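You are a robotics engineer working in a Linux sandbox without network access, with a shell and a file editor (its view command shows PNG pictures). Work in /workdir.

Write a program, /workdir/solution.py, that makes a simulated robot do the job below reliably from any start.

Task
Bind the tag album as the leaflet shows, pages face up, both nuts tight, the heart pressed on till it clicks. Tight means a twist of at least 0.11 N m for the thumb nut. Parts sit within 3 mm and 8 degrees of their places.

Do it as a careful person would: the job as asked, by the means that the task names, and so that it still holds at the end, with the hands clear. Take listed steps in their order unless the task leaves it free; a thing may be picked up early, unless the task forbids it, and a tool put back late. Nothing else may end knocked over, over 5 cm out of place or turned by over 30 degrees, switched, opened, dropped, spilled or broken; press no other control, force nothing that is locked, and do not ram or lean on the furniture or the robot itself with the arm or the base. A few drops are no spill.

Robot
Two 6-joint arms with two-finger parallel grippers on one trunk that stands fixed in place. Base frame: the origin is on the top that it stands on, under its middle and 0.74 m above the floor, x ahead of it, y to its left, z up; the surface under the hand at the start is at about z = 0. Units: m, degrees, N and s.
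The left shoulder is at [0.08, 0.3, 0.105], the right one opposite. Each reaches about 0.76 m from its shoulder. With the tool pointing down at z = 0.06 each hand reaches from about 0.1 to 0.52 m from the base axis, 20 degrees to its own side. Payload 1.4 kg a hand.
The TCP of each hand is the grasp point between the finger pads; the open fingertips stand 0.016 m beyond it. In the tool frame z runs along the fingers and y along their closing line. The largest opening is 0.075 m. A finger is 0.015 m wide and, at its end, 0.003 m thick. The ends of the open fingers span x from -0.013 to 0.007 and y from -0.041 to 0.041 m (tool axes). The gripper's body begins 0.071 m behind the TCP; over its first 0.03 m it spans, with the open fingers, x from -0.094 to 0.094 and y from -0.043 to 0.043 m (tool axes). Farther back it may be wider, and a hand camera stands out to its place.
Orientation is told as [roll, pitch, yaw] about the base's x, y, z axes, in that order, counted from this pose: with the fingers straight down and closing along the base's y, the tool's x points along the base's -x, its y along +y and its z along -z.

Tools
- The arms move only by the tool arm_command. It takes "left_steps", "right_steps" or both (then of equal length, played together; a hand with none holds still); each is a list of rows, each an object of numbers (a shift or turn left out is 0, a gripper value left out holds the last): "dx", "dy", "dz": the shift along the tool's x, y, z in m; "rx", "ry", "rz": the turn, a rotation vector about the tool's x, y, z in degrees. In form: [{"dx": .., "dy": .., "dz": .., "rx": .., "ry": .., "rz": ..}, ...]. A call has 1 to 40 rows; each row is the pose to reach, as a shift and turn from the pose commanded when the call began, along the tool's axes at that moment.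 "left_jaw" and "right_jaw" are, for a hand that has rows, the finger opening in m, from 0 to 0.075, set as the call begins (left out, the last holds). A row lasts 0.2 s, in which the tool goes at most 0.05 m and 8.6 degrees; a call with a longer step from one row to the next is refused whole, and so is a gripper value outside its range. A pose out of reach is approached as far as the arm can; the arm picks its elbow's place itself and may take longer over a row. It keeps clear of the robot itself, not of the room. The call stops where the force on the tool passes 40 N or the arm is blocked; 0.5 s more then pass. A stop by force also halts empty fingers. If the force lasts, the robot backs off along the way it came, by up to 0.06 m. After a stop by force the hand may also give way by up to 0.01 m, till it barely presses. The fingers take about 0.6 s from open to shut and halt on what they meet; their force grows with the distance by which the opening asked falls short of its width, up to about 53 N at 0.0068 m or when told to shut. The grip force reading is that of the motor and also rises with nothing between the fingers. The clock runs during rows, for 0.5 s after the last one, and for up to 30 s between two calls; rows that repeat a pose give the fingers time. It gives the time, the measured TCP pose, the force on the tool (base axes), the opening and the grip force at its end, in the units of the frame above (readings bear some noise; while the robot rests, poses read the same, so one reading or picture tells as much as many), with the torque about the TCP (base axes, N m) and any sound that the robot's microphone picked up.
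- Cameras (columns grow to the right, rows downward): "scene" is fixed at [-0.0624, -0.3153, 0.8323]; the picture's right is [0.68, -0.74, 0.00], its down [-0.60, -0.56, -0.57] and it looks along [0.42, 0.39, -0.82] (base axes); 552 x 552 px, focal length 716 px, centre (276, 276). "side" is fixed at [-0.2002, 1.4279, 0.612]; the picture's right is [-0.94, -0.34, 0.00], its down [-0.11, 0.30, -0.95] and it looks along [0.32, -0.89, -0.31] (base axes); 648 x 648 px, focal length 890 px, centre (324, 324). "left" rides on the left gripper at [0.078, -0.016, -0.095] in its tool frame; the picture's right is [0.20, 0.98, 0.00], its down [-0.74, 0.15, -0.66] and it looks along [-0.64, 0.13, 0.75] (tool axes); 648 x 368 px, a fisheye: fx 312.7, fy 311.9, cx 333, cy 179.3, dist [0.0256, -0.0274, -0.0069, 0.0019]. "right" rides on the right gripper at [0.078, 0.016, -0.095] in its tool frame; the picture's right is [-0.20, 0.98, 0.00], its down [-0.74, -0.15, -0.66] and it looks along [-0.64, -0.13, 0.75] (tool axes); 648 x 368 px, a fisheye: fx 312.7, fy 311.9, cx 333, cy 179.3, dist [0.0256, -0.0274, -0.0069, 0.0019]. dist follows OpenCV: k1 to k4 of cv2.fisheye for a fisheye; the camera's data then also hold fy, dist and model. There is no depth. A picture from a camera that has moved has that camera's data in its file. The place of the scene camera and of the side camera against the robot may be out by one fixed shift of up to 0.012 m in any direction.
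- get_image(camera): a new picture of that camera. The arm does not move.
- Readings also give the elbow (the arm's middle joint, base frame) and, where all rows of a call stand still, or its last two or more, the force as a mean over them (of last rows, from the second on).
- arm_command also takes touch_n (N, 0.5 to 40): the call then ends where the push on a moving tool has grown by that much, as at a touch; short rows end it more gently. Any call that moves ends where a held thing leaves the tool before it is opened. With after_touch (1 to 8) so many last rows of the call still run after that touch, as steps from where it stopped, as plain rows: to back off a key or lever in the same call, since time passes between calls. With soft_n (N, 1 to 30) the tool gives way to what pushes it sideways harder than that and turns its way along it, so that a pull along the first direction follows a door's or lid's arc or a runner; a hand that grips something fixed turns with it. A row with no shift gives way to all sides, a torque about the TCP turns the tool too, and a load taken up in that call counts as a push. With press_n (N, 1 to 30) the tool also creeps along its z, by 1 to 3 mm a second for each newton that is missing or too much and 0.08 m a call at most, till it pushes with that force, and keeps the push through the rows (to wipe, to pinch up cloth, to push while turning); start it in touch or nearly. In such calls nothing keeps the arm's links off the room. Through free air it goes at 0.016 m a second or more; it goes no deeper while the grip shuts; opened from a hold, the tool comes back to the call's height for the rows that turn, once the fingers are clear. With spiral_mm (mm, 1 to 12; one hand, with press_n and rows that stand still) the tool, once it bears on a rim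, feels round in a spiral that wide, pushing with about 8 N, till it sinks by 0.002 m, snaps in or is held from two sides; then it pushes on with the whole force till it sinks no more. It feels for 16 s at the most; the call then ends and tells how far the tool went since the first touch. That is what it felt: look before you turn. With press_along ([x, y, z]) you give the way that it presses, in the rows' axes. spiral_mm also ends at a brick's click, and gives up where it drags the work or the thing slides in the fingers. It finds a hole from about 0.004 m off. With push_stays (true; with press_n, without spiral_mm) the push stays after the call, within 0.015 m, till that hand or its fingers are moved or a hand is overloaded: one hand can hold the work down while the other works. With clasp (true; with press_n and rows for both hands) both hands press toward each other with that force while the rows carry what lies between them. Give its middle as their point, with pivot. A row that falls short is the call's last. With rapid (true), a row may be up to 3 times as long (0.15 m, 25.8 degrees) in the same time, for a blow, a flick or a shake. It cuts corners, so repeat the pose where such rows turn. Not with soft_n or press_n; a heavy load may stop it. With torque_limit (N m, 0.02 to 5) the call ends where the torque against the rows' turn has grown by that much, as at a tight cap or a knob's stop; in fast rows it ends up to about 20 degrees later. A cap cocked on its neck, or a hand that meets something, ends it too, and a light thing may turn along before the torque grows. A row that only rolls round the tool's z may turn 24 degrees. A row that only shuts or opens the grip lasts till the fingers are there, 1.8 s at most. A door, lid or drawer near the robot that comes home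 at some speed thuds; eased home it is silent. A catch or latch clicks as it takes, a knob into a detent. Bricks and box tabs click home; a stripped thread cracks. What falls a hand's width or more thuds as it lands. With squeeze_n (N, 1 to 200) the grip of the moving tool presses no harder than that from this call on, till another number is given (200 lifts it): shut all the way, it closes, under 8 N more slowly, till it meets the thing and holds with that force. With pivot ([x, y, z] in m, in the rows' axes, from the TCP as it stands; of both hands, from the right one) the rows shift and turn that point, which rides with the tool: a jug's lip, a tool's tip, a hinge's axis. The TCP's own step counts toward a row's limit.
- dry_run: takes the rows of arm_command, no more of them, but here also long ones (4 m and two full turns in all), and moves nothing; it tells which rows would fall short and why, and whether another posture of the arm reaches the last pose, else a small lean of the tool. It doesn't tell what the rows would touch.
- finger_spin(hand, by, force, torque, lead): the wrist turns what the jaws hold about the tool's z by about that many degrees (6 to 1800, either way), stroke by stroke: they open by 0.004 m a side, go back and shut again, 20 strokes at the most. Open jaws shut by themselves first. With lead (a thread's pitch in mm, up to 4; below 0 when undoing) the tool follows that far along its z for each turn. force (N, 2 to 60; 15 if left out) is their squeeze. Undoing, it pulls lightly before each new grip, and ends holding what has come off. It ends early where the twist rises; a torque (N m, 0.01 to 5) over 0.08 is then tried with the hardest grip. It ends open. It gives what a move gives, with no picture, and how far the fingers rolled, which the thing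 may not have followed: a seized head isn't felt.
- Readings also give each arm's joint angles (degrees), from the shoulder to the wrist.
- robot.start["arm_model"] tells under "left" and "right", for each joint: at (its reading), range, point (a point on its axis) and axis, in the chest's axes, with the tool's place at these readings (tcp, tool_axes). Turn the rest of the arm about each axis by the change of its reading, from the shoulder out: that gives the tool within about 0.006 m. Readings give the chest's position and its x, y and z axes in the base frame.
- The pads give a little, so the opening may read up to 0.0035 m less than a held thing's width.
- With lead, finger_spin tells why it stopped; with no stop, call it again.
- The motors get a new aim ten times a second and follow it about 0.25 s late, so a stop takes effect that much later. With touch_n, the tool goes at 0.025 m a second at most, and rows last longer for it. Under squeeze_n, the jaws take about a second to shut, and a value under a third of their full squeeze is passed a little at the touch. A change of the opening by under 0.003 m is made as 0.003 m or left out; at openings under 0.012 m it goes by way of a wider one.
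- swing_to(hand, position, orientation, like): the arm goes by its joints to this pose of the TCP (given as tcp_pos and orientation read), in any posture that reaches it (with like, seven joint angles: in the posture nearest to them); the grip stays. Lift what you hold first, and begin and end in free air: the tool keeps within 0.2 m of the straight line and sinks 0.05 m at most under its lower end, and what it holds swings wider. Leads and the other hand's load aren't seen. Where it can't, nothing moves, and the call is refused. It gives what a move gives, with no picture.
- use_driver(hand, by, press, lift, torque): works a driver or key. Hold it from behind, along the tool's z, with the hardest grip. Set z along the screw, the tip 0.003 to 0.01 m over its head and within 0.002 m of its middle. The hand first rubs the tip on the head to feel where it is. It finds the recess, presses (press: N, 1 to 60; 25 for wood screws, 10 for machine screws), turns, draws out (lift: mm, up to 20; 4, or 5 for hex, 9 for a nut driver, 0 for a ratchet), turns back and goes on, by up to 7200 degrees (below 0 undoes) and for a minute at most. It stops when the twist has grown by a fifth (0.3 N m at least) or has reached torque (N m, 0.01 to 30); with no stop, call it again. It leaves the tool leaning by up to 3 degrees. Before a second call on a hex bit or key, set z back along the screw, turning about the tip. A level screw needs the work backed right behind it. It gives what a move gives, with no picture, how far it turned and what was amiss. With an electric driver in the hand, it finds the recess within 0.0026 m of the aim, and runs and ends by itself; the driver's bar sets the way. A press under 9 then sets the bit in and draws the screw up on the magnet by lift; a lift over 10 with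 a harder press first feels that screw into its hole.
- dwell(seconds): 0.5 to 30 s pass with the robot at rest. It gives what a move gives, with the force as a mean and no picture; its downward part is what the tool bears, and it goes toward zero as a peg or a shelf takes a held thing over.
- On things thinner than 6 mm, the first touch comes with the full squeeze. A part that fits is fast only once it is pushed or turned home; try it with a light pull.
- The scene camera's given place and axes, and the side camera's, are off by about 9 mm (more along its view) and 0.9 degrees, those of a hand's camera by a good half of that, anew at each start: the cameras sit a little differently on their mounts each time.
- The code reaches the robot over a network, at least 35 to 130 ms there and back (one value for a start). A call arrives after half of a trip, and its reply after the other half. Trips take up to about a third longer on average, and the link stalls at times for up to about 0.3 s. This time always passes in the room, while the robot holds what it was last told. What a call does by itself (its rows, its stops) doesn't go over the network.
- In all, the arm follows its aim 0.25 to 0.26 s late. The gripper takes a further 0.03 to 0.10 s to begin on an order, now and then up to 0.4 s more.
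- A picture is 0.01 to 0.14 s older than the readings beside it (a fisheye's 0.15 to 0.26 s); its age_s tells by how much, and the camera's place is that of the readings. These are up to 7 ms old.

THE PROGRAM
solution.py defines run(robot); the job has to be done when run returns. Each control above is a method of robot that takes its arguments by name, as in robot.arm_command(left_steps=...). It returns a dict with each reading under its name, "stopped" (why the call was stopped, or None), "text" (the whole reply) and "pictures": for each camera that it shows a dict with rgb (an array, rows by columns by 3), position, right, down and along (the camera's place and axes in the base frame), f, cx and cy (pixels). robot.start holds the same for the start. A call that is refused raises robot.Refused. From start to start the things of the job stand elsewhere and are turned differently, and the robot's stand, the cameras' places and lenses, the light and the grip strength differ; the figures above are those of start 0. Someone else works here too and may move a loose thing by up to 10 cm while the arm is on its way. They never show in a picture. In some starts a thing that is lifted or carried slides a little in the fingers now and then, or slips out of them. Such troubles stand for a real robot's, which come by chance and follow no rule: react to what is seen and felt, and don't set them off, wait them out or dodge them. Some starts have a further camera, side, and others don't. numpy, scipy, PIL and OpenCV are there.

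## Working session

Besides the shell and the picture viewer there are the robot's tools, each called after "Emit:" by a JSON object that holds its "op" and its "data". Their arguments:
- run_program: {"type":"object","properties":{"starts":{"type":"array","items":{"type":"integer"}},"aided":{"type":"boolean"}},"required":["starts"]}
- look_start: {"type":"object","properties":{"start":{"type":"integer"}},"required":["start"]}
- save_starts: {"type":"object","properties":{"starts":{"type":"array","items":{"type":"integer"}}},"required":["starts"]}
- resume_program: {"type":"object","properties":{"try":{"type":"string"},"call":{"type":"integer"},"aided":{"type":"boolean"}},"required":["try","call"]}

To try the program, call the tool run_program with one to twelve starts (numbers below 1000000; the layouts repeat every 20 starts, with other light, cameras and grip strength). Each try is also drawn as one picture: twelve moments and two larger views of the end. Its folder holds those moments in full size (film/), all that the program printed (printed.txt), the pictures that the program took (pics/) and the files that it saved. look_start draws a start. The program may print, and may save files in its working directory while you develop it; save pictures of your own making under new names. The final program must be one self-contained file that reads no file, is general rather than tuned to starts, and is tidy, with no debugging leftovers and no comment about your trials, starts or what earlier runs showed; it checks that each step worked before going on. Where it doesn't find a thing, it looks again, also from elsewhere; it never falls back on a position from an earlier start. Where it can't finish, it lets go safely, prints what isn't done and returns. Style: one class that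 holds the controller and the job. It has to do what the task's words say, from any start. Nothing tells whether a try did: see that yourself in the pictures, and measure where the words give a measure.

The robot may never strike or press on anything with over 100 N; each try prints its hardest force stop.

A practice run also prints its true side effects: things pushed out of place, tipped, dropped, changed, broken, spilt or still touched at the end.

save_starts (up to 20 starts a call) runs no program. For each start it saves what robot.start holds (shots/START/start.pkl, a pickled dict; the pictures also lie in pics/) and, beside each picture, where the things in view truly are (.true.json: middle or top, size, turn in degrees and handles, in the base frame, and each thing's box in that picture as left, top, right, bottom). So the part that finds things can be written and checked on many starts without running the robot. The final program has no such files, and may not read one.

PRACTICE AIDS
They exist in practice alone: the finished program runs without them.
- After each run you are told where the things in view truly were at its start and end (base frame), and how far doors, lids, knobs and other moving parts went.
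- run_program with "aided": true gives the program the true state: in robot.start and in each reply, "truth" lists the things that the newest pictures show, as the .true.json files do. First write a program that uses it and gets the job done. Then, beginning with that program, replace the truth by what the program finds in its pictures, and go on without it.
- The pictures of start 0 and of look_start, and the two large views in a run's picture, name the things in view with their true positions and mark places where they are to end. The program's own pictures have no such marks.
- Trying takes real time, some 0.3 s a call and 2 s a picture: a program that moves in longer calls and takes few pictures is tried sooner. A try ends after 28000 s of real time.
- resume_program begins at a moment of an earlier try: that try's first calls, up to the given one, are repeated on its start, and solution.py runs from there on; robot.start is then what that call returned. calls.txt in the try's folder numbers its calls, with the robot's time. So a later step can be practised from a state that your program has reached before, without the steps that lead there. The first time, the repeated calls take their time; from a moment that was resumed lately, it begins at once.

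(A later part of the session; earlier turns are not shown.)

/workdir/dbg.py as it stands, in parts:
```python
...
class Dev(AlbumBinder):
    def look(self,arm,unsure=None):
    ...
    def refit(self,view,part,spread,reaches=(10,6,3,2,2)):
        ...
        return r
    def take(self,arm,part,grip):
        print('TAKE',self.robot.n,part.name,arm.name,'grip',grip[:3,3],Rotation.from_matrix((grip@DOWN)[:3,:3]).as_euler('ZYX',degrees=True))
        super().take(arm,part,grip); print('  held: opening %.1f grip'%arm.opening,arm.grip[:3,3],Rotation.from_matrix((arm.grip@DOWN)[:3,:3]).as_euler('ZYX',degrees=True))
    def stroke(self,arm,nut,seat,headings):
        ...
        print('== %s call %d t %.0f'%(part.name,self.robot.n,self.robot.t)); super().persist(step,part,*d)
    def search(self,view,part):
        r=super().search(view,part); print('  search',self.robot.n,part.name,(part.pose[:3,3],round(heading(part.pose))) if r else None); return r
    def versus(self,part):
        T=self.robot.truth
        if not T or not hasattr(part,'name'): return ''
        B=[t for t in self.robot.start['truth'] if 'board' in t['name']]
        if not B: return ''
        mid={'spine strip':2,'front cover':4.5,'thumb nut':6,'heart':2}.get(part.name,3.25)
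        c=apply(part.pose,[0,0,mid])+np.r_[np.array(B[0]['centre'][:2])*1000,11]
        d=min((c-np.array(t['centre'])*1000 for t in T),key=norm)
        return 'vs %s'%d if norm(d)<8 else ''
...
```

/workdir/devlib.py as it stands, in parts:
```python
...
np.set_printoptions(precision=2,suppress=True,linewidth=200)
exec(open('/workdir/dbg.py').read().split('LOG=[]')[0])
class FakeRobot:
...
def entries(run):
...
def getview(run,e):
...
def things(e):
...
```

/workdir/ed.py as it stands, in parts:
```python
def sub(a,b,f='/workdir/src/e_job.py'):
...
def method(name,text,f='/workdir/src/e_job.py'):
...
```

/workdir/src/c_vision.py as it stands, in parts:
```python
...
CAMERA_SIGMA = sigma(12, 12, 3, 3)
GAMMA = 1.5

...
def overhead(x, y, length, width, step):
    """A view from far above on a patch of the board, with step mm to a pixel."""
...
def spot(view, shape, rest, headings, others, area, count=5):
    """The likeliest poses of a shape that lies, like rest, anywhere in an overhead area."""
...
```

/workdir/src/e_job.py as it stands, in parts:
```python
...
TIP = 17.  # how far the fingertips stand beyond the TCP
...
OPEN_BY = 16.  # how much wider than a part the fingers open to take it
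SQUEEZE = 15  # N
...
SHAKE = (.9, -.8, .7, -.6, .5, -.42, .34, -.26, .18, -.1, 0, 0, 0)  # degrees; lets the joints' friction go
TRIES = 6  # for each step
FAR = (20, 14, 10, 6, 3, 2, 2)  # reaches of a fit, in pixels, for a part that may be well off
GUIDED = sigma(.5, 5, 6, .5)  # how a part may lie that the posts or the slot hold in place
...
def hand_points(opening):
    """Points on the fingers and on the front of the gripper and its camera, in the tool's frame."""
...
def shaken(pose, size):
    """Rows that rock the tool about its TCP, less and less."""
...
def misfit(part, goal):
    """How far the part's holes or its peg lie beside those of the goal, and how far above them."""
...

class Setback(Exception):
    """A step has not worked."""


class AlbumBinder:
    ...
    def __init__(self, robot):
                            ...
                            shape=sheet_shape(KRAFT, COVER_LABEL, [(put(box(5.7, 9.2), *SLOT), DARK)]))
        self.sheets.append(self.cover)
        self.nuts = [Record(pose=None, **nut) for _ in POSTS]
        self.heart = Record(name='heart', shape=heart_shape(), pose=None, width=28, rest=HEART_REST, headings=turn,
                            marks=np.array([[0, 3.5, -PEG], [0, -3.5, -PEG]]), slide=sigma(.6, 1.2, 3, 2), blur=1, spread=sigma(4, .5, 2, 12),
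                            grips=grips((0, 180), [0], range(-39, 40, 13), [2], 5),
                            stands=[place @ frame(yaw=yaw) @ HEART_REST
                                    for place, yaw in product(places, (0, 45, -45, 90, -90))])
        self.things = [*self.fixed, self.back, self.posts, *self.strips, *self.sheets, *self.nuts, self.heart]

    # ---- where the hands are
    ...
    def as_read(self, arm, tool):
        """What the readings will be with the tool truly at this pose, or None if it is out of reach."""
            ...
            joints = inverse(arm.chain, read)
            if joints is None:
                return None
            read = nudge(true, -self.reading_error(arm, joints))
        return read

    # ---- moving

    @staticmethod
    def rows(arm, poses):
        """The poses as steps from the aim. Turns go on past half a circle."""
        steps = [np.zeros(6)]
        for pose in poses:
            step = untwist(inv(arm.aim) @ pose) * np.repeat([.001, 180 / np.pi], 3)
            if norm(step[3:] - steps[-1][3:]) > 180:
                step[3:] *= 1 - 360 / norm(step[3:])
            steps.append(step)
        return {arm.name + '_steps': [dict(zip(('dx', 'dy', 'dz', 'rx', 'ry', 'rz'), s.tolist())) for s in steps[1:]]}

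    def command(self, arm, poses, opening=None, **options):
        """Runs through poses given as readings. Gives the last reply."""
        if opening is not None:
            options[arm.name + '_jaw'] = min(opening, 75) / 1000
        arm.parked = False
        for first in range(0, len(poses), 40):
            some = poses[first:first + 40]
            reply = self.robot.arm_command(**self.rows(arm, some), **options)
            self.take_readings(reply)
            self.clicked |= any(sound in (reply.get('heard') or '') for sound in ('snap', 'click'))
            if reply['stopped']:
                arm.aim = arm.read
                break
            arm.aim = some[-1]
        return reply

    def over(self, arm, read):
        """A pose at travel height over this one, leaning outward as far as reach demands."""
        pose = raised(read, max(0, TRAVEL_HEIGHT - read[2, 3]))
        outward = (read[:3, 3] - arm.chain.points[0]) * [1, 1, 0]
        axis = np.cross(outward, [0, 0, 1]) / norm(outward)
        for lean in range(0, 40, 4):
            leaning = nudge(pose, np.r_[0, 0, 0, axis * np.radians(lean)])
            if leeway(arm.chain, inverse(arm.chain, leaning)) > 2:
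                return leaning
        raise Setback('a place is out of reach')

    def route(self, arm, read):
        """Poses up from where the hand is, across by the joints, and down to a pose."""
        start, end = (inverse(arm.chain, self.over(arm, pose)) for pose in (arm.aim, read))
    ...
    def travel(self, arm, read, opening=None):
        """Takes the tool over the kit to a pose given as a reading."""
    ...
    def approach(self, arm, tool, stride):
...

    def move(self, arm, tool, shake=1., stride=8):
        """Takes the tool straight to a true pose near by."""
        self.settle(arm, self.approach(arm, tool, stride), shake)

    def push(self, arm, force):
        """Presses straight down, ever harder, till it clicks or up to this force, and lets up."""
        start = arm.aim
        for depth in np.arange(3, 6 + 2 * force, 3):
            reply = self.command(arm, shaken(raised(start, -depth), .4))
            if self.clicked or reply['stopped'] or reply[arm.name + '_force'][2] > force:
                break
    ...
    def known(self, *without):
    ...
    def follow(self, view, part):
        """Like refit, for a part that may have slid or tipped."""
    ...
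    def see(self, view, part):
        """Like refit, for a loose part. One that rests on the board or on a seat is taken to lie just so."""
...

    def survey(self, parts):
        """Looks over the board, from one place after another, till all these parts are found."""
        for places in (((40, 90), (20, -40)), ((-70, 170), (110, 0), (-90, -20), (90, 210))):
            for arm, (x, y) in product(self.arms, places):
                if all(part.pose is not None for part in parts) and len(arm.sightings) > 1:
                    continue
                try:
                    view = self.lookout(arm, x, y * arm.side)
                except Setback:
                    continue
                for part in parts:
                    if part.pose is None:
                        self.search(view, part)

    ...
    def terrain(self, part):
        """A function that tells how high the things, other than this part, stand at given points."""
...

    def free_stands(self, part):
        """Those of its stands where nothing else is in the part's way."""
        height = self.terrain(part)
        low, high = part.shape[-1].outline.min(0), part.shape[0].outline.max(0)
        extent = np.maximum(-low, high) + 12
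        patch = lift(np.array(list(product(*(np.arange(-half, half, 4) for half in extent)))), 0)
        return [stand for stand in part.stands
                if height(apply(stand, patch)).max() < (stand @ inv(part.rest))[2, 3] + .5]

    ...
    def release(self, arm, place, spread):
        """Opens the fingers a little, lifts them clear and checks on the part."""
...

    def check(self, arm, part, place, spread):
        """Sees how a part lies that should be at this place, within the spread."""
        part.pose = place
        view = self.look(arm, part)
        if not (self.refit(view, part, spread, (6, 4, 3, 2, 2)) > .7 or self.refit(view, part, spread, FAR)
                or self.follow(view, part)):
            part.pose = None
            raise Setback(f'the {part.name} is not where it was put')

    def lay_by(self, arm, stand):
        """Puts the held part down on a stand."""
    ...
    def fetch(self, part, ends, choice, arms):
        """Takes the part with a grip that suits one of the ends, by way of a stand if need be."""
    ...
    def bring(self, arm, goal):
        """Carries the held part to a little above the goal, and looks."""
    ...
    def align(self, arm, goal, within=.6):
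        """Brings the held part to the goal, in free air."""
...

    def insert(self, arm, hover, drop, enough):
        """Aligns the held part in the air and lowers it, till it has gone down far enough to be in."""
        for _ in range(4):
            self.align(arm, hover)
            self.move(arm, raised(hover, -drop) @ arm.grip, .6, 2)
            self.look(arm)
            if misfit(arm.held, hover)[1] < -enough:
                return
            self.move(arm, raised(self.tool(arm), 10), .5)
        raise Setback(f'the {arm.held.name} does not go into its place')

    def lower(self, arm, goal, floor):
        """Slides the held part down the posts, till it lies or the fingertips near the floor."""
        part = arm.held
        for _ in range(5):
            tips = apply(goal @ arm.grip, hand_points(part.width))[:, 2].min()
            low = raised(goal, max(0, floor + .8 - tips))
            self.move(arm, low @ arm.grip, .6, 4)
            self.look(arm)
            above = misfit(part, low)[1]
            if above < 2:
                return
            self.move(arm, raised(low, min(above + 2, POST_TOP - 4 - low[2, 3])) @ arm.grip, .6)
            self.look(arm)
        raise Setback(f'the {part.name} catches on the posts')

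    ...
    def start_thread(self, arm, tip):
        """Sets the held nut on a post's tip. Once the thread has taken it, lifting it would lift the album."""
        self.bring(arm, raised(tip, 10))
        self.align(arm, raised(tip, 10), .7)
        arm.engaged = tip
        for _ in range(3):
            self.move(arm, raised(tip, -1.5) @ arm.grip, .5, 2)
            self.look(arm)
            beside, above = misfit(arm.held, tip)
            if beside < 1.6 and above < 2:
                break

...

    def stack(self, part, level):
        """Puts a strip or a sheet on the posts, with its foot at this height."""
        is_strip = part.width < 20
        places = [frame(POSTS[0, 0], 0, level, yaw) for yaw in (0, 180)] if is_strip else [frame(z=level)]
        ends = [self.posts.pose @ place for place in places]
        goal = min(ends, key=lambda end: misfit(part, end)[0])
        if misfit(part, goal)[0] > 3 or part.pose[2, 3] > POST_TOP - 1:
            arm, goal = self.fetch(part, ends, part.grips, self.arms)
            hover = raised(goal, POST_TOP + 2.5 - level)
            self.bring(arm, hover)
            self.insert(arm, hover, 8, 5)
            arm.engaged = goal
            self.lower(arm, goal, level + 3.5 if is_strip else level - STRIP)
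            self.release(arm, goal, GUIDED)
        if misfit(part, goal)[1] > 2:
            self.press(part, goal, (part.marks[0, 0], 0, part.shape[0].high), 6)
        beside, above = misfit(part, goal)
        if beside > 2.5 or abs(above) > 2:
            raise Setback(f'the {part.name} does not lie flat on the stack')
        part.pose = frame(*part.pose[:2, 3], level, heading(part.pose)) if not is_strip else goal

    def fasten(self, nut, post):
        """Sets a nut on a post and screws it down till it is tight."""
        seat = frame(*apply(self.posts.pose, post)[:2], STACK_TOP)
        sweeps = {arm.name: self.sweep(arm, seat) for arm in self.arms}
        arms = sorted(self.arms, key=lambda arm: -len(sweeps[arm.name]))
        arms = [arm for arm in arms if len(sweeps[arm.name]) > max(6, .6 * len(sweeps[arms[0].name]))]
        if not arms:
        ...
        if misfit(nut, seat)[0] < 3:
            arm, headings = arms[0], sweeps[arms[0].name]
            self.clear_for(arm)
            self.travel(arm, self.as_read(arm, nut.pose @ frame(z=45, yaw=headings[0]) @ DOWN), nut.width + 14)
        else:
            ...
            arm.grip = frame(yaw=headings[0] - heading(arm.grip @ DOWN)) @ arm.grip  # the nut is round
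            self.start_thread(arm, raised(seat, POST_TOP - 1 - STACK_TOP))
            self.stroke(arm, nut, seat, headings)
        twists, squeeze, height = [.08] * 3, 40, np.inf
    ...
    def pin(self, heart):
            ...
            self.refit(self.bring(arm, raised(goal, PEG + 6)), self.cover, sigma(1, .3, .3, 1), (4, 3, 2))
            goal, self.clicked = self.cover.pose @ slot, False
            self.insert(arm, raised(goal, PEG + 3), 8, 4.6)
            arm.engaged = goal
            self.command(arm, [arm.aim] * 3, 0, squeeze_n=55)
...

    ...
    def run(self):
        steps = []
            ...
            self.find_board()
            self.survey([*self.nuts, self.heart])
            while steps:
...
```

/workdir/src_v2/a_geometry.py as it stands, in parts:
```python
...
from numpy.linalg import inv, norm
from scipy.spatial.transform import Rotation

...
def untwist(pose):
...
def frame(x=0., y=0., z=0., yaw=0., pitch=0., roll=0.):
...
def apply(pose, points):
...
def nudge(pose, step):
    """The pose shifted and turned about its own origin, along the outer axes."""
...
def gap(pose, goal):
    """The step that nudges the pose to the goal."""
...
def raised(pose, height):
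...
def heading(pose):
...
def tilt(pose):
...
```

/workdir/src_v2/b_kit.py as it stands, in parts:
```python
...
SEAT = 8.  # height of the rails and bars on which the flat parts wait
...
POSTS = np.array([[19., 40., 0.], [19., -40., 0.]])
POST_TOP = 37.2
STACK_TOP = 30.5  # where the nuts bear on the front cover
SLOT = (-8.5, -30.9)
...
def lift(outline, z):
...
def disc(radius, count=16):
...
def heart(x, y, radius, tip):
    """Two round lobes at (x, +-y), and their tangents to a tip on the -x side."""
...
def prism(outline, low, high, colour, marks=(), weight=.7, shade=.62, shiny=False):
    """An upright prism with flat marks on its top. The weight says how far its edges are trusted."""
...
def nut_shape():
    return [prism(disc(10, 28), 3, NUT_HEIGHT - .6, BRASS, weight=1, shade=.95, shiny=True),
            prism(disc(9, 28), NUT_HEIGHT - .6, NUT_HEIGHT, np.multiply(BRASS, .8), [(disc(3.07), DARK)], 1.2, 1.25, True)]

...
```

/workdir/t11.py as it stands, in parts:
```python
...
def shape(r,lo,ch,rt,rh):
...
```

```bash
cd /workdir; sed -i 's/^GAMMA = 1.5/GAMMA = 2./' src/c_vision.py; cat > /tmp/e4.py <<'E'
from ed import *
K='/workdir/src/b_kit.py'; V='/workdir/src/c_vision.py'
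sub("prism(disc(10, 28), 3,","prism(disc(10.05, 28), 3,",K)
sub("prism(disc(9, 28), NUT","prism(disc(9.05, 28), NUT",K)
sub("""STACK_TOP = 30.5 ""","""LEDGE = 30.  # where the thread ends on the posts; holes that are off centre catch there
STACK_TOP = 30.5 """,K)
sub("from scipy.spatial.transform","from scipy.optimize import linprog\nfrom scipy.spatial.transform",'/workdir/src/a_geometry.py')
sub("TRIES = 6 ","TRIES = 8 ")
sub("""class Setback(Exception):""",'''def hangs(part):
    """How high the higher of a flat part's holes is."""
    return apply(part.pose, part.marks)[:, 2].max()


def footprint(part, margin):
    """A grid over the part's ground plan and a margin around it."""
    half = np.max([abs(block.outline).max(0) for block in part.shape], 0) + margin
    return lift(np.array(list(product(*(np.linspace(-side, side, int(side / 2) + 2) for side in half)))), 0)


def dropped(part, plan, height):
    """The pose in which a part comes to rest over a place of the ground plan, given the height of things."""
    patch = footprint(part, -3)
    x, y, z = linprog([0, 0, 1], -patch - [0, 0, 1], -height(apply(plan, patch)), bounds=(None, None)).x
    return plan @ frame(z=z, pitch=-np.degrees(np.arctan(x)), roll=np.degrees(np.arctan(y))) @ part.rest


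class Setback(Exception):''')
method('settle','''
    def settle(self, arm, poses, shake, opening=None, free=True):
        """Runs through the poses and rocks to rest. In free air, the next move makes up for what it ends short."""
        reply = self.command(arm, poses + shaken(poses[-1], shake), opening)
        if reply['stopped']:
            raise Setback(f"the {arm.name} arm was stopped: {reply['stopped']}")
        short = gap(arm.aim, arm.read)
        arm.aim = nudge(arm.aim, free * short * (1 if norm(short[:3]) > 2.5 else .5))
''')
method('move','''
    def move(self, arm, tool, shake=1., stride=8):
        """Takes the tool straight to a true pose near by."""
        self.settle(arm, self.approach(arm, tool, stride), shake)

    def guide(self, arm, goal, stride=2):
        """Takes the held part straight to a pose where it may touch something, and looks."""
        self.settle(arm, self.approach(arm, goal @ arm.grip, stride), .6, free=False)
        self.look(arm)
''')
method('insert','''
    def insert(self, arm, hover, drop, enough):
        """Aligns the held part in the air and lowers it, till it has gone down far enough to be in."""
        for _ in range(4):
            self.align(arm, hover)
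            self.guide(arm, raised(hover, -drop))
            if misfit(arm.held, hover)[1] < -enough:
                return
            self.move(arm, raised(self.tool(arm), 6), .5)
        raise Setback(f'the {arm.held.name} does not go into its place')

    def thread(self, arm, goal):
        """Dips the held part past the posts' ledge. Where it catches, it is lifted and dipped a little aside."""
        over, under = (raised(goal, LEDGE + rise - goal[2, 3]) for rise in (2.5, -5.5))
        for number, (x, y) in enumerate(DIPS):
            if hangs(arm.held) < LEDGE - 1.2:
                return
            if number:
                self.guide(arm, frame(x, y) @ over)
            self.guide(arm, frame(x, y) @ under)
        raise Setback(f'the {arm.held.name} catches on the posts')
''')
method('lower','''
    def lower(self, arm, goal, floor):
        """Slides the held part down the posts, till it lies or the fingertips are down to the floor."""
        for _ in range(4):
            tips = apply(goal @ arm.grip, hand_points(arm.held.width))[:, 2].min()
            low = raised(goal, max(0, floor - tips))
            if abs(misfit(arm.held, low)[1]) < 2.2:
                return
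            self.guide(arm, low, 4)
        raise Setback(f'the {arm.held.name} jams on the posts')
''')
sub("""            self.move(arm, raised(tip, -1.5) @ arm.grip, .5, 2)
            self.look(arm)
""","""            self.guide(arm, raised(tip, -1.5))
""")
sub("""TRIES = 8 ""","""DIPS = [(0, 0), (-.4, 0), (-.3, 1), (-.3, -1), (.6, 0), (-1.1, 0), (0, 1.8), (0, -1.8),  # offsets on the posts
        (-.9, .9), (-.9, -.9), (.5, .9), (.5, -.9), (0, 0)]
TRIES = 8 """)
method('stack','''
    def stack(self, part, level):
        """Puts a strip or a sheet on the posts, with its foot at this height."""
        is_strip = part.width < 20
        places = [frame(POSTS[0, 0], 0, level, yaw) for yaw in (0, 180)] if is_strip else [frame(z=level)]
        ends = [self.posts.pose @ place for place in places]
        goal, lying = min(ends, key=lambda end: misfit(part, end)[0]), min(level + 4, LEDGE - 1)
        if misfit(part, goal)[0] > 3 or hangs(part) > POST_TOP - 3:
            arm, goal = self.fetch(part, ends, part.grips, self.arms)
            caught = [raised(goal, LEDGE - level - abs(roll) * .7) @ frame(roll=roll) for roll in (0, 7, -7)]
            part.likely = [goal, raised(goal, POST_TOP - level), *caught]
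            hover = raised(goal, POST_TOP + 2.5 - level)
            self.bring(arm, hover)
            self.insert(arm, hover, 7.2, 4.5)
        elif hangs(part) > lying:
            arm = self.regrip(part, goal)
        else:
            arm = None
        if arm:
            arm.engaged = goal
            self.thread(arm, goal)
            self.lower(arm, goal, level + 6 if is_strip else level - 3)
            self.release(arm, goal, GUIDED)
        if misfit(part, goal)[0] > 2.5 or hangs(part) > lying:
            raise Setback(f'the {part.name} does not lie flat on the stack')
        part.pose = goal if is_strip else frame(*part.pose[:2, 3], level, heading(part.pose))
''')
method('take','''
    def take(self, arm, part, grip, rise=22):
        """Looks at the part once more, grips it and lifts it."""
        self.travel(arm, self.as_read(arm, raised(part.pose @ grip, 25)), part.width + OPEN_BY)
        for _ in range(5):
            view = self.look(arm)
            if not self.see(view, part):
                part.missed.append(part.pose)
                self.search(view, part)
                raise Setback(f'the {part.name} is not where it was seen')
            miss = untwist(inv(self.tool(arm)) @ part.pose @ grip)
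            if norm(miss[:2]) < 1.2 and abs(miss[2]) < .7:
                break
            self.move(arm, part.pose @ grip, .8)
        self.command(arm, [arm.aim] * 6, 0, squeeze_n=SQUEEZE)
        tool = self.tool(arm)
        middle = apply(inv(tool) @ part.pose, apply(grip, [0, 0, TIP - 3]))
        arm.held, arm.source, arm.engaged = part, part.pose, None if rise else part.pose
        arm.grip = inv(part.pose) @ tool @ frame(y=middle[1])  # the fingers have centred it
        if rise:
            self.move(arm, raised(tool, rise))
        self.look(arm)

    def regrip(self, part, goal):
        """Grips a part that hangs on the posts, without lifting it. Gives the arm."""
        way = self.way(part, part.pose, [goal], part.grips, part.width + OPEN_BY, self.arms)
        if way is None:
            raise Setback(f'the {part.name} is out of reach')
        self.take(way[0], part, way[1], 0)
        return way[0]
''')
method('check','''
    def check(self, arm, part, place, spread):
        """Sees how a part lies that should be at this place, within the spread."""
        part.pose = place
        view = self.look(arm, part)
        if not (self.choose(part, [place, *part.likely], lambda: self.refit(view, part, spread, (6, 4, 3, 2, 2))) > .65
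                or self.choose(part, [place], lambda: self.refit(view, part, spread, FAR) or self.follow(view, part))
                or self.search(view, part)):
            raise Setback(f'the {part.name} is not where it was put')
''')
method('search','''
    @staticmethod
    def choose(part, poses, judge):
        """Gives the part that pose, as corrected by the judge, which is judged best, or none. Tells the verdict."""
        verdicts = [(0, None)]
        for part.pose in poses:
            verdicts.append((judge(), part.pose))
        verdict, part.pose = max(verdicts, key=lambda one: one[0])
        return verdict

    def search(self, view, part, anywhere=True):
        """Seeks a part in this picture, on the board and on top of other things. Tells whether it was found."""
        def judge():
            share = self.see(view, part)
            same = [t for t in self.known(part) if t.shape is part.shape and norm(gap(t.pose, part.pose)[:2]) < 8
                    and abs(t.pose[2, 3] - part.pose[2, 3]) < 3]
            doubts = sum(norm(gap(pose, part.pose)[:3]) < 3 for pose in part.missed)
            return 0 if same or part.pose[0, 3] > 156 else share * .8 ** doubts

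        height, camera, poses = self.terrain(part), view.pose[:3, 3], list(part.likely)
        for masks in [self.known(part, self.board)] + [[]] * anywhere:
            for pose in spot(view, part.shape, part.rest, part.headings, masks, overhead(0, 0, 380, 620, 1.5)):
                plan = pose @ inv(part.rest)
                for level in (-11, 0, SEAT, 15, 22, 29, 36):
                    x, y, _ = plan[:3, 3] + (camera - plan[:3, 3]) * level / (camera[2] - part.shape[-1].high)
                    place = frame(x, y, 0, heading(plan))
                    lying = dropped(part, place, height)
                    if abs(lying[2, 3] - part.rest[2, 3] - level) < 4.5:
                        poses.append(lying)
                    if level == 0 and tilt(lying @ inv(part.rest)) > 2:
                        poses.append(pose)
        return self.choose(part, poses, judge) > 0
''')
sub("""                    if part.pose is None:
                        self.search(view, part)""","""                    if part.pose is None:
                        self.search(view, part, anywhere)""")
sub("def survey(self, parts):","def survey(self, parts, anywhere=True):")
sub("self.survey([*self.nuts, self.heart])","self.survey([*self.nuts, self.heart], False)")
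method('free_stands','''
    def free_stands(self, part):
        """Those of its stands where nothing else is in the part's way."""
        height, patch = self.terrain(part), footprint(part, 11)
        return [stand for stand in part.stands
                if height(apply(stand, patch)).max() < (stand @ inv(part.rest))[2, 3] + .5]
''')
sub("""        self.things = [*self.fixed, self.back, self.posts, *self.strips, *self.sheets, *self.nuts, self.heart]
""","""        parts = [*self.strips, *self.sheets, *self.nuts, self.heart]
        for part in parts:
            part.likely, part.missed = [], []  # poses that it may have fallen into, and those where it was not
        self.things = [*self.fixed, self.back, self.posts, *parts]
""")
sub("""            self.start_thread(arm, raised(seat, POST_TOP - 1 - STACK_TOP))
""","""            nut.likely = [raised(seat, rise) for rise in (POST_TOP - 1 - STACK_TOP, 3, 0)]
            self.start_thread(arm, nut.likely[0])
""")
sub("""            goal, self.clicked = self.cover.pose @ slot, False
""","""            goal, self.clicked = self.cover.pose @ slot, False
            heart.likely = [goal, raised(goal, 3)]
""")
E
python /tmp/e4.py; sed -i 's/def search(self,view,part):/def search(self,view,part,*a):/; s/super().search(view,part)/super().search(view,part,*a)/; s/def take(self,arm,part,grip):/def take(self,arm,part,grip,*a):/; s/super().take(arm,part,grip)/super().take(arm,part,grip,*a)/' dbg.py
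python - <<'E'
s=open('/workdir/dbg.py').read()
s=s.replace("    def versus(self,part):","""    def thread(self,arm,goal):
        n=self.robot.n; super().thread(arm,goal); print('  dips',(self.robot.n-n+2)//4)
    def versus(self,part):""")
s=s.replace("(part.pose[:3,3],round(heading(part.pose))) if r else None","(part.pose[:3,3],round(heading(part.pose)),round(tilt(part.pose@inv(part.rest)))) if r else None")
open('/workdir/dbg.py','w').write(s)
E
cat > ts.py <<'E'
# ts.py RUN part_index n n ...: offline search
from devlib import *
import sys,time,pickle
run=sys.argv[1]; h=int(sys.argv[2]); E={e['n']:e for e in entries(run)}
for n in map(int,sys.argv[3:]):
    e=E[n]; v=getview(run,e); b=things(e); t=b.things[h]; t.pose=None; t0=time.time()
    r=b.search(v,t); P=t.pose
    print(n,r,None if P is None else (P[:3,3].round(1),Rotation.from_matrix((P@inv(t.rest))[:3,:3]).as_euler('ZYX',degrees=True).round(1),round(b.see(v,t),2)),'%.1fs'%(time.time()-t0))
E
python ts.py 033_start6 6 79 84 88; python ts.py 033_start3 7 170 187 203; python ts.py 033_start15 5 63 65
```

```text
79 True (array([ -58.8, -152.8,    8. ]), array([-82.4,   0. ,  -0. ]), np.float64(0.92)) 3.4s
84 True (array([ -58.7, -152.8,    8. ]), array([-82.5,   0. ,  -0. ]), np.float64(1.0)) 3.8s
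88 True (array([ -58.8, -152.9,    8. ]), array([-82.5,   0. ,  -0. ]), np.float64(0.94)) 3.5s
170 False None 1.4s
187 False None 2.9s
203 True (array([-5.4, -4.5, -0. ]), array([ 0.1, -0. , -0. ]), np.float64(1.0)) 4.0s
63 True (array([ -45.5, -249.7,    8. ]), array([-88.1,   0. ,   0. ]), 0) 3.6s
65 True (array([ -65. , -156.1,   11.8]), array([-89.8,   1.1,   0.3]), np.float64(0.93)) 3.5s
```

```bash
cd /workdir; ls; wc -l src/*.py; cat mk.sh; cat src/a_geometry.py src/b_kit.py
```

```text
__pycache__
al.py
ba.py
ba2.py
ba3.py
cal.pkl
dbg.py
devlib.py
ed.py
ex1.py
ex10.py
ex11.py
ex12.py
ex2.py
ex3.py
ex4.py
ex5.py
ex6.py
ex7.py
ex8.py
ex9.py
fing.pkl
fing2.pkl
g.json
kin.py
lib.py
lw.py
mk.sh
mont.py
mv.py
pics
rp.py
rs.py
rs2.py
runs
sb.py
sb2.py
shots
show.py
show2.py
solution.py
src
src_v1
src_v2
st.sh
st2.sh
start0
t1.py
t10.py
t11.py
t12.py
t2.py
t3.py
t4.py
t5.py
t6.py
t7.py
t8.py
t9.py
tk.py
ts.py
u1.py
u10.py
u11.py
u12.py
u2.py
u3.py
u4.py
u5.py
u6.py
u7.py
u8.py
u9.py
v
vis0.py
   72 src/a_geometry.py
  123 src/b_kit.py
  348 src/c_vision.py
   68 src/d_arm.py
  820 src/e_job.py
    4 src/f_run.py
 1435 total
#!/bin/bash
# mk.sh [extra]: builds solution.py
cd /workdir
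if [ -z "$1" ]; then cat src/[a-z]_*.py > solution.py; else cat src/[a-z]_*.py dbg.py "$@" > solution.py; fi
python -m py_compile solution.py && wc -l solution.py
"""Binds the tag album.

Lengths are in mm. Poses are 4 x 4 matrices in the kit board's frame, whose
origin is the middle of its top, unless a name says otherwise. Every picture of
a hand camera is matched with a drawn model of the kit. That tells where the
hand truly is, where the parts lie and how a held part sits in the fingers.
"""
from itertools import groupby, product
from types import SimpleNamespace as Record

import cv2
import numpy as np
from numpy.linalg import inv, norm
from scipy.optimize import linprog
from scipy.spatial.transform import Rotation

# ------------------------------------------------------------------ geometry

DOWN = np.diag([-1., 1., -1., 1.])  # the tool with its fingers straight down


def twist(step):
    """The pose that has this shift and rotation vector."""
    pose = np.eye(4)
    pose[:3, :3] = cv2.Rodrigues(np.array(step[3:], float))[0]
    pose[:3, 3] = step[:3]
    return pose


def untwist(pose):
    return np.r_[pose[:3, 3], Rotation.from_matrix(pose[:3, :3]).as_rotvec()]


def frame(x=0., y=0., z=0., yaw=0., pitch=0., roll=0.):
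    pose = np.eye(4)
    pose[:3, :3] = Rotation.from_euler('ZYX', [yaw, pitch, roll], degrees=True).as_matrix()
    pose[:3, 3] = x, y, z
    return pose


def apply(pose, points):
    return np.asarray(points) @ pose[:3, :3].T + pose[:3, 3]


def nudge(pose, step):
    """The pose shifted and turned about its own origin, along the outer axes."""
    moved = twist(step) @ pose
    moved[:3, 3] = pose[:3, 3] + step[:3]
    return moved


def gap(pose, goal):
    """The step that nudges the pose to the goal."""
    return np.r_[goal[:3, 3] - pose[:3, 3], untwist(goal @ inv(pose))[3:]]


def raised(pose, height):
    return frame(z=height) @ pose


def heading(pose):
    return np.degrees(np.arctan2(pose[1, 0], pose[0, 0]))


def tilt(pose):
    return np.degrees(np.arccos(np.clip(abs(pose[2, 2]), 0, 1)))


def sigma(shift, rise, lean, turn):
    """Uncertainty of a pose: sideways and up in mm, in tilt and in heading in degrees."""
    return np.r_[shift, shift, rise, np.radians([lean, lean, turn])]


# ------------------------------------------------------------------- the kit

GREY, DESK, WOOD, KRAFT = (175, 177, 173), (190, 165, 120), (180, 140, 100), (165, 128, 88)
CREAM, WHITE, DARK, BRASS = (228, 228, 218), (222, 225, 228), (45, 42, 42), (150, 112, 28)
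ROSE, NAVY, LEAF, RED = (165, 65, 95), (58, 72, 122), (70, 128, 92), (165, 50, 65)
PAGES = dict(  # colour and tags, in the leaflet's order
    green=((80, 148, 102), (('heart', ROSE), ('disc', NAVY), ('card', LEAF))),
    blue=((75, 118, 185), (('heart', LEAF), ('disc', ROSE), ('card', NAVY))),
    pink=((232, 165, 188), (('card', NAVY), ('heart', LEAF), ('disc', ROSE))))
NEST = frame(-35)
SEAT = 8.  # height of the rails and bars on which the flat parts wait
STRIP_SEATS = [frame(-65, -115 - 46 * k, SEAT, 90) for k in range(4)]
SHEET_SEATS = [frame(x, y, SEAT) for x, y in ((5, 200), (-95, 200), (100, 200), (95, -195))]
SHEET, STRIP, COVER_LABEL = 3., 4., 5.8  # thicknesses
POSTS = np.array([[19., 40., 0.], [19., -40., 0.]])
POST_TOP = 37.2
LEDGE = 30.  # where the thread ends on the posts; holes that are off centre catch there
STACK_TOP = 30.5  # where the nuts bear on the front cover
SLOT = (-8.5, -30.9)
NUT_HEIGHT = 12.
HEART_HEIGHT, PEG = 9., 5.
HEART_REST = frame(z=5.3, pitch=26)  # a loose heart leans on its peg and its lobes


def line(start, end, count):
    return np.linspace(start, end, count, endpoint=False)


def arc(x, y, radius, start, end, count):
    angle = np.radians(line(start, end, count))
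    return np.c_[x + radius * np.cos(angle), y + radius * np.sin(angle)]


def lift(outline, z):
    return np.c_[outline, np.full(len(outline), z)]


def put(outline, x, y, yaw=0):
    return apply(frame(x, y, 0, yaw), lift(outline, 0))[:, :2]


def disc(radius, count=16):
    return arc(0, 0, radius, 0, 360, count)


def box(length, width, corner=0, step=3.2):
    sides = []
    for k, (a, b) in enumerate([(length / 2, width / 2), (width / 2, length / 2)] * 2):
        side = line((a, corner - b), (a, b - corner), max(2, round(2 * (b - corner) / step)))
        if corner:
            side = np.vstack([side, arc(a - corner, b - corner, corner, 0, 90, 3)])
        sides.append(put(side, 0, 0, 90 * k))
    return np.vstack(sides)


def heart(x, y, radius, tip):
    """Two round lobes at (x, +-y), and their tangents to a tip on the -x side."""
    start = -np.degrees(np.arcsin(y / radius))
    end = 360 + np.degrees(np.arctan2(-y, -tip - x) - np.arccos(radius / np.hypot(x + tip, y)))
    half = np.vstack([arc(x, y, radius, start, end, 11), np.linspace(arc(x, y, radius, end, end, 1)[0], (-tip, 0), 8)])
    return np.vstack([half, half[-2:0:-1] * [1, -1]])


def prism(outline, low, high, colour, marks=(), weight=.7, shade=.62, shiny=False):
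    """An upright prism with flat marks on its top. The weight says how far its edges are trusted."""
    return Record(outline=outline, low=low, high=high, colour=np.array(colour, float),
                  marks=marks, weight=weight, shade=shade, shiny=shiny)


def holes(x):
    return [(put(disc(3.5), x, y), DARK) for y in POSTS[:, 1]]


def sheet_shape(colour, label_height, marks, pierced=True):
    return [prism(box(56, 112, 3), 0, SHEET, colour, holes(POSTS[0, 0]) if pierced else (), .5),
            prism(put(box(33, 100), -8.5, 0), SHEET, SHEET + label_height, CREAM, marks)]


def tag_marks(tags):
    outlines = dict(disc=disc(13.55, 28), card=box(24.1, 28.15, 5.8), heart=heart(5, 7.27, 7.53, 12.6))
    return [(put(outlines[kind], -8.45, y, yaw), colour)
            for (kind, colour), y, yaw in zip(tags, (32, 0, -32), (-6, 1, 8))]


def board_shape():
    return [prism(box(300, 560, step=8), -11, 0, GREY, weight=.5)]


def fittings_shape():
    rails = [put(box(7.8, 170), x, -184) for x in (-33, -97)]
    bars = [put(box(39.3, 10), seat[0, 3] - 2, seat[1, 3] + y) for seat, y in product(SHEET_SEATS, (24, -24))]
    socket = prism(put(box(20.5, 24), 90, 0), 0, 8.4, WOOD, [(put(box(6.2, 9.6), 90, 0), DARK)], .5)
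    return [prism(outline, 0, SEAT, WOOD, weight=.5) for outline in rails + bars] + [socket]


def nest_shape():
    ends = [put(box(73.1, 7.8), 0, y) for y in (60.55, -60.55)]
    sides = [put(box(7.8, 22.5), x, y) for x, y in product((32.65, -32.65), (45.4, -45.4))]
    return [prism(wall, 0, 5.8, WOOD, weight=.5) for wall in ends + sides]


def posts_shape():
    """In short lengths, so that the parts on them are drawn in between."""
    levels = np.linspace(SHEET, POST_TOP - 1.8, 12)
    lengths = [(2.92, low, high) for low, high in zip(levels, levels[1:])] + [(2.35, POST_TOP - .5, POST_TOP - .2)]
    return [prism(put(disc(radius, 20), x, y), low, high, BRASS, shade=.9)
            for (x, y, _), (radius, low, high) in product(POSTS, lengths)]


def strip_shape():
    return [prism(box(16.15, 112, 3), 0, STRIP, WHITE, holes(0))]


def nut_shape():
    return [prism(disc(10.05, 28), 3, NUT_HEIGHT - .6, BRASS, weight=1, shade=.95, shiny=True),
            prism(disc(9.05, 28), NUT_HEIGHT - .6, NUT_HEIGHT, np.multiply(BRASS, .8), [(disc(3.07), DARK)], 1.2, 1.25, True)]


def heart_shape():
    return [prism(box(4, 7), -PEG, 0, np.multiply(RED, .6), weight=0),
            prism(heart(4.9, 6.94, 7.23, 12), 0, HEART_HEIGHT, RED, weight=1, shiny=True)]
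```

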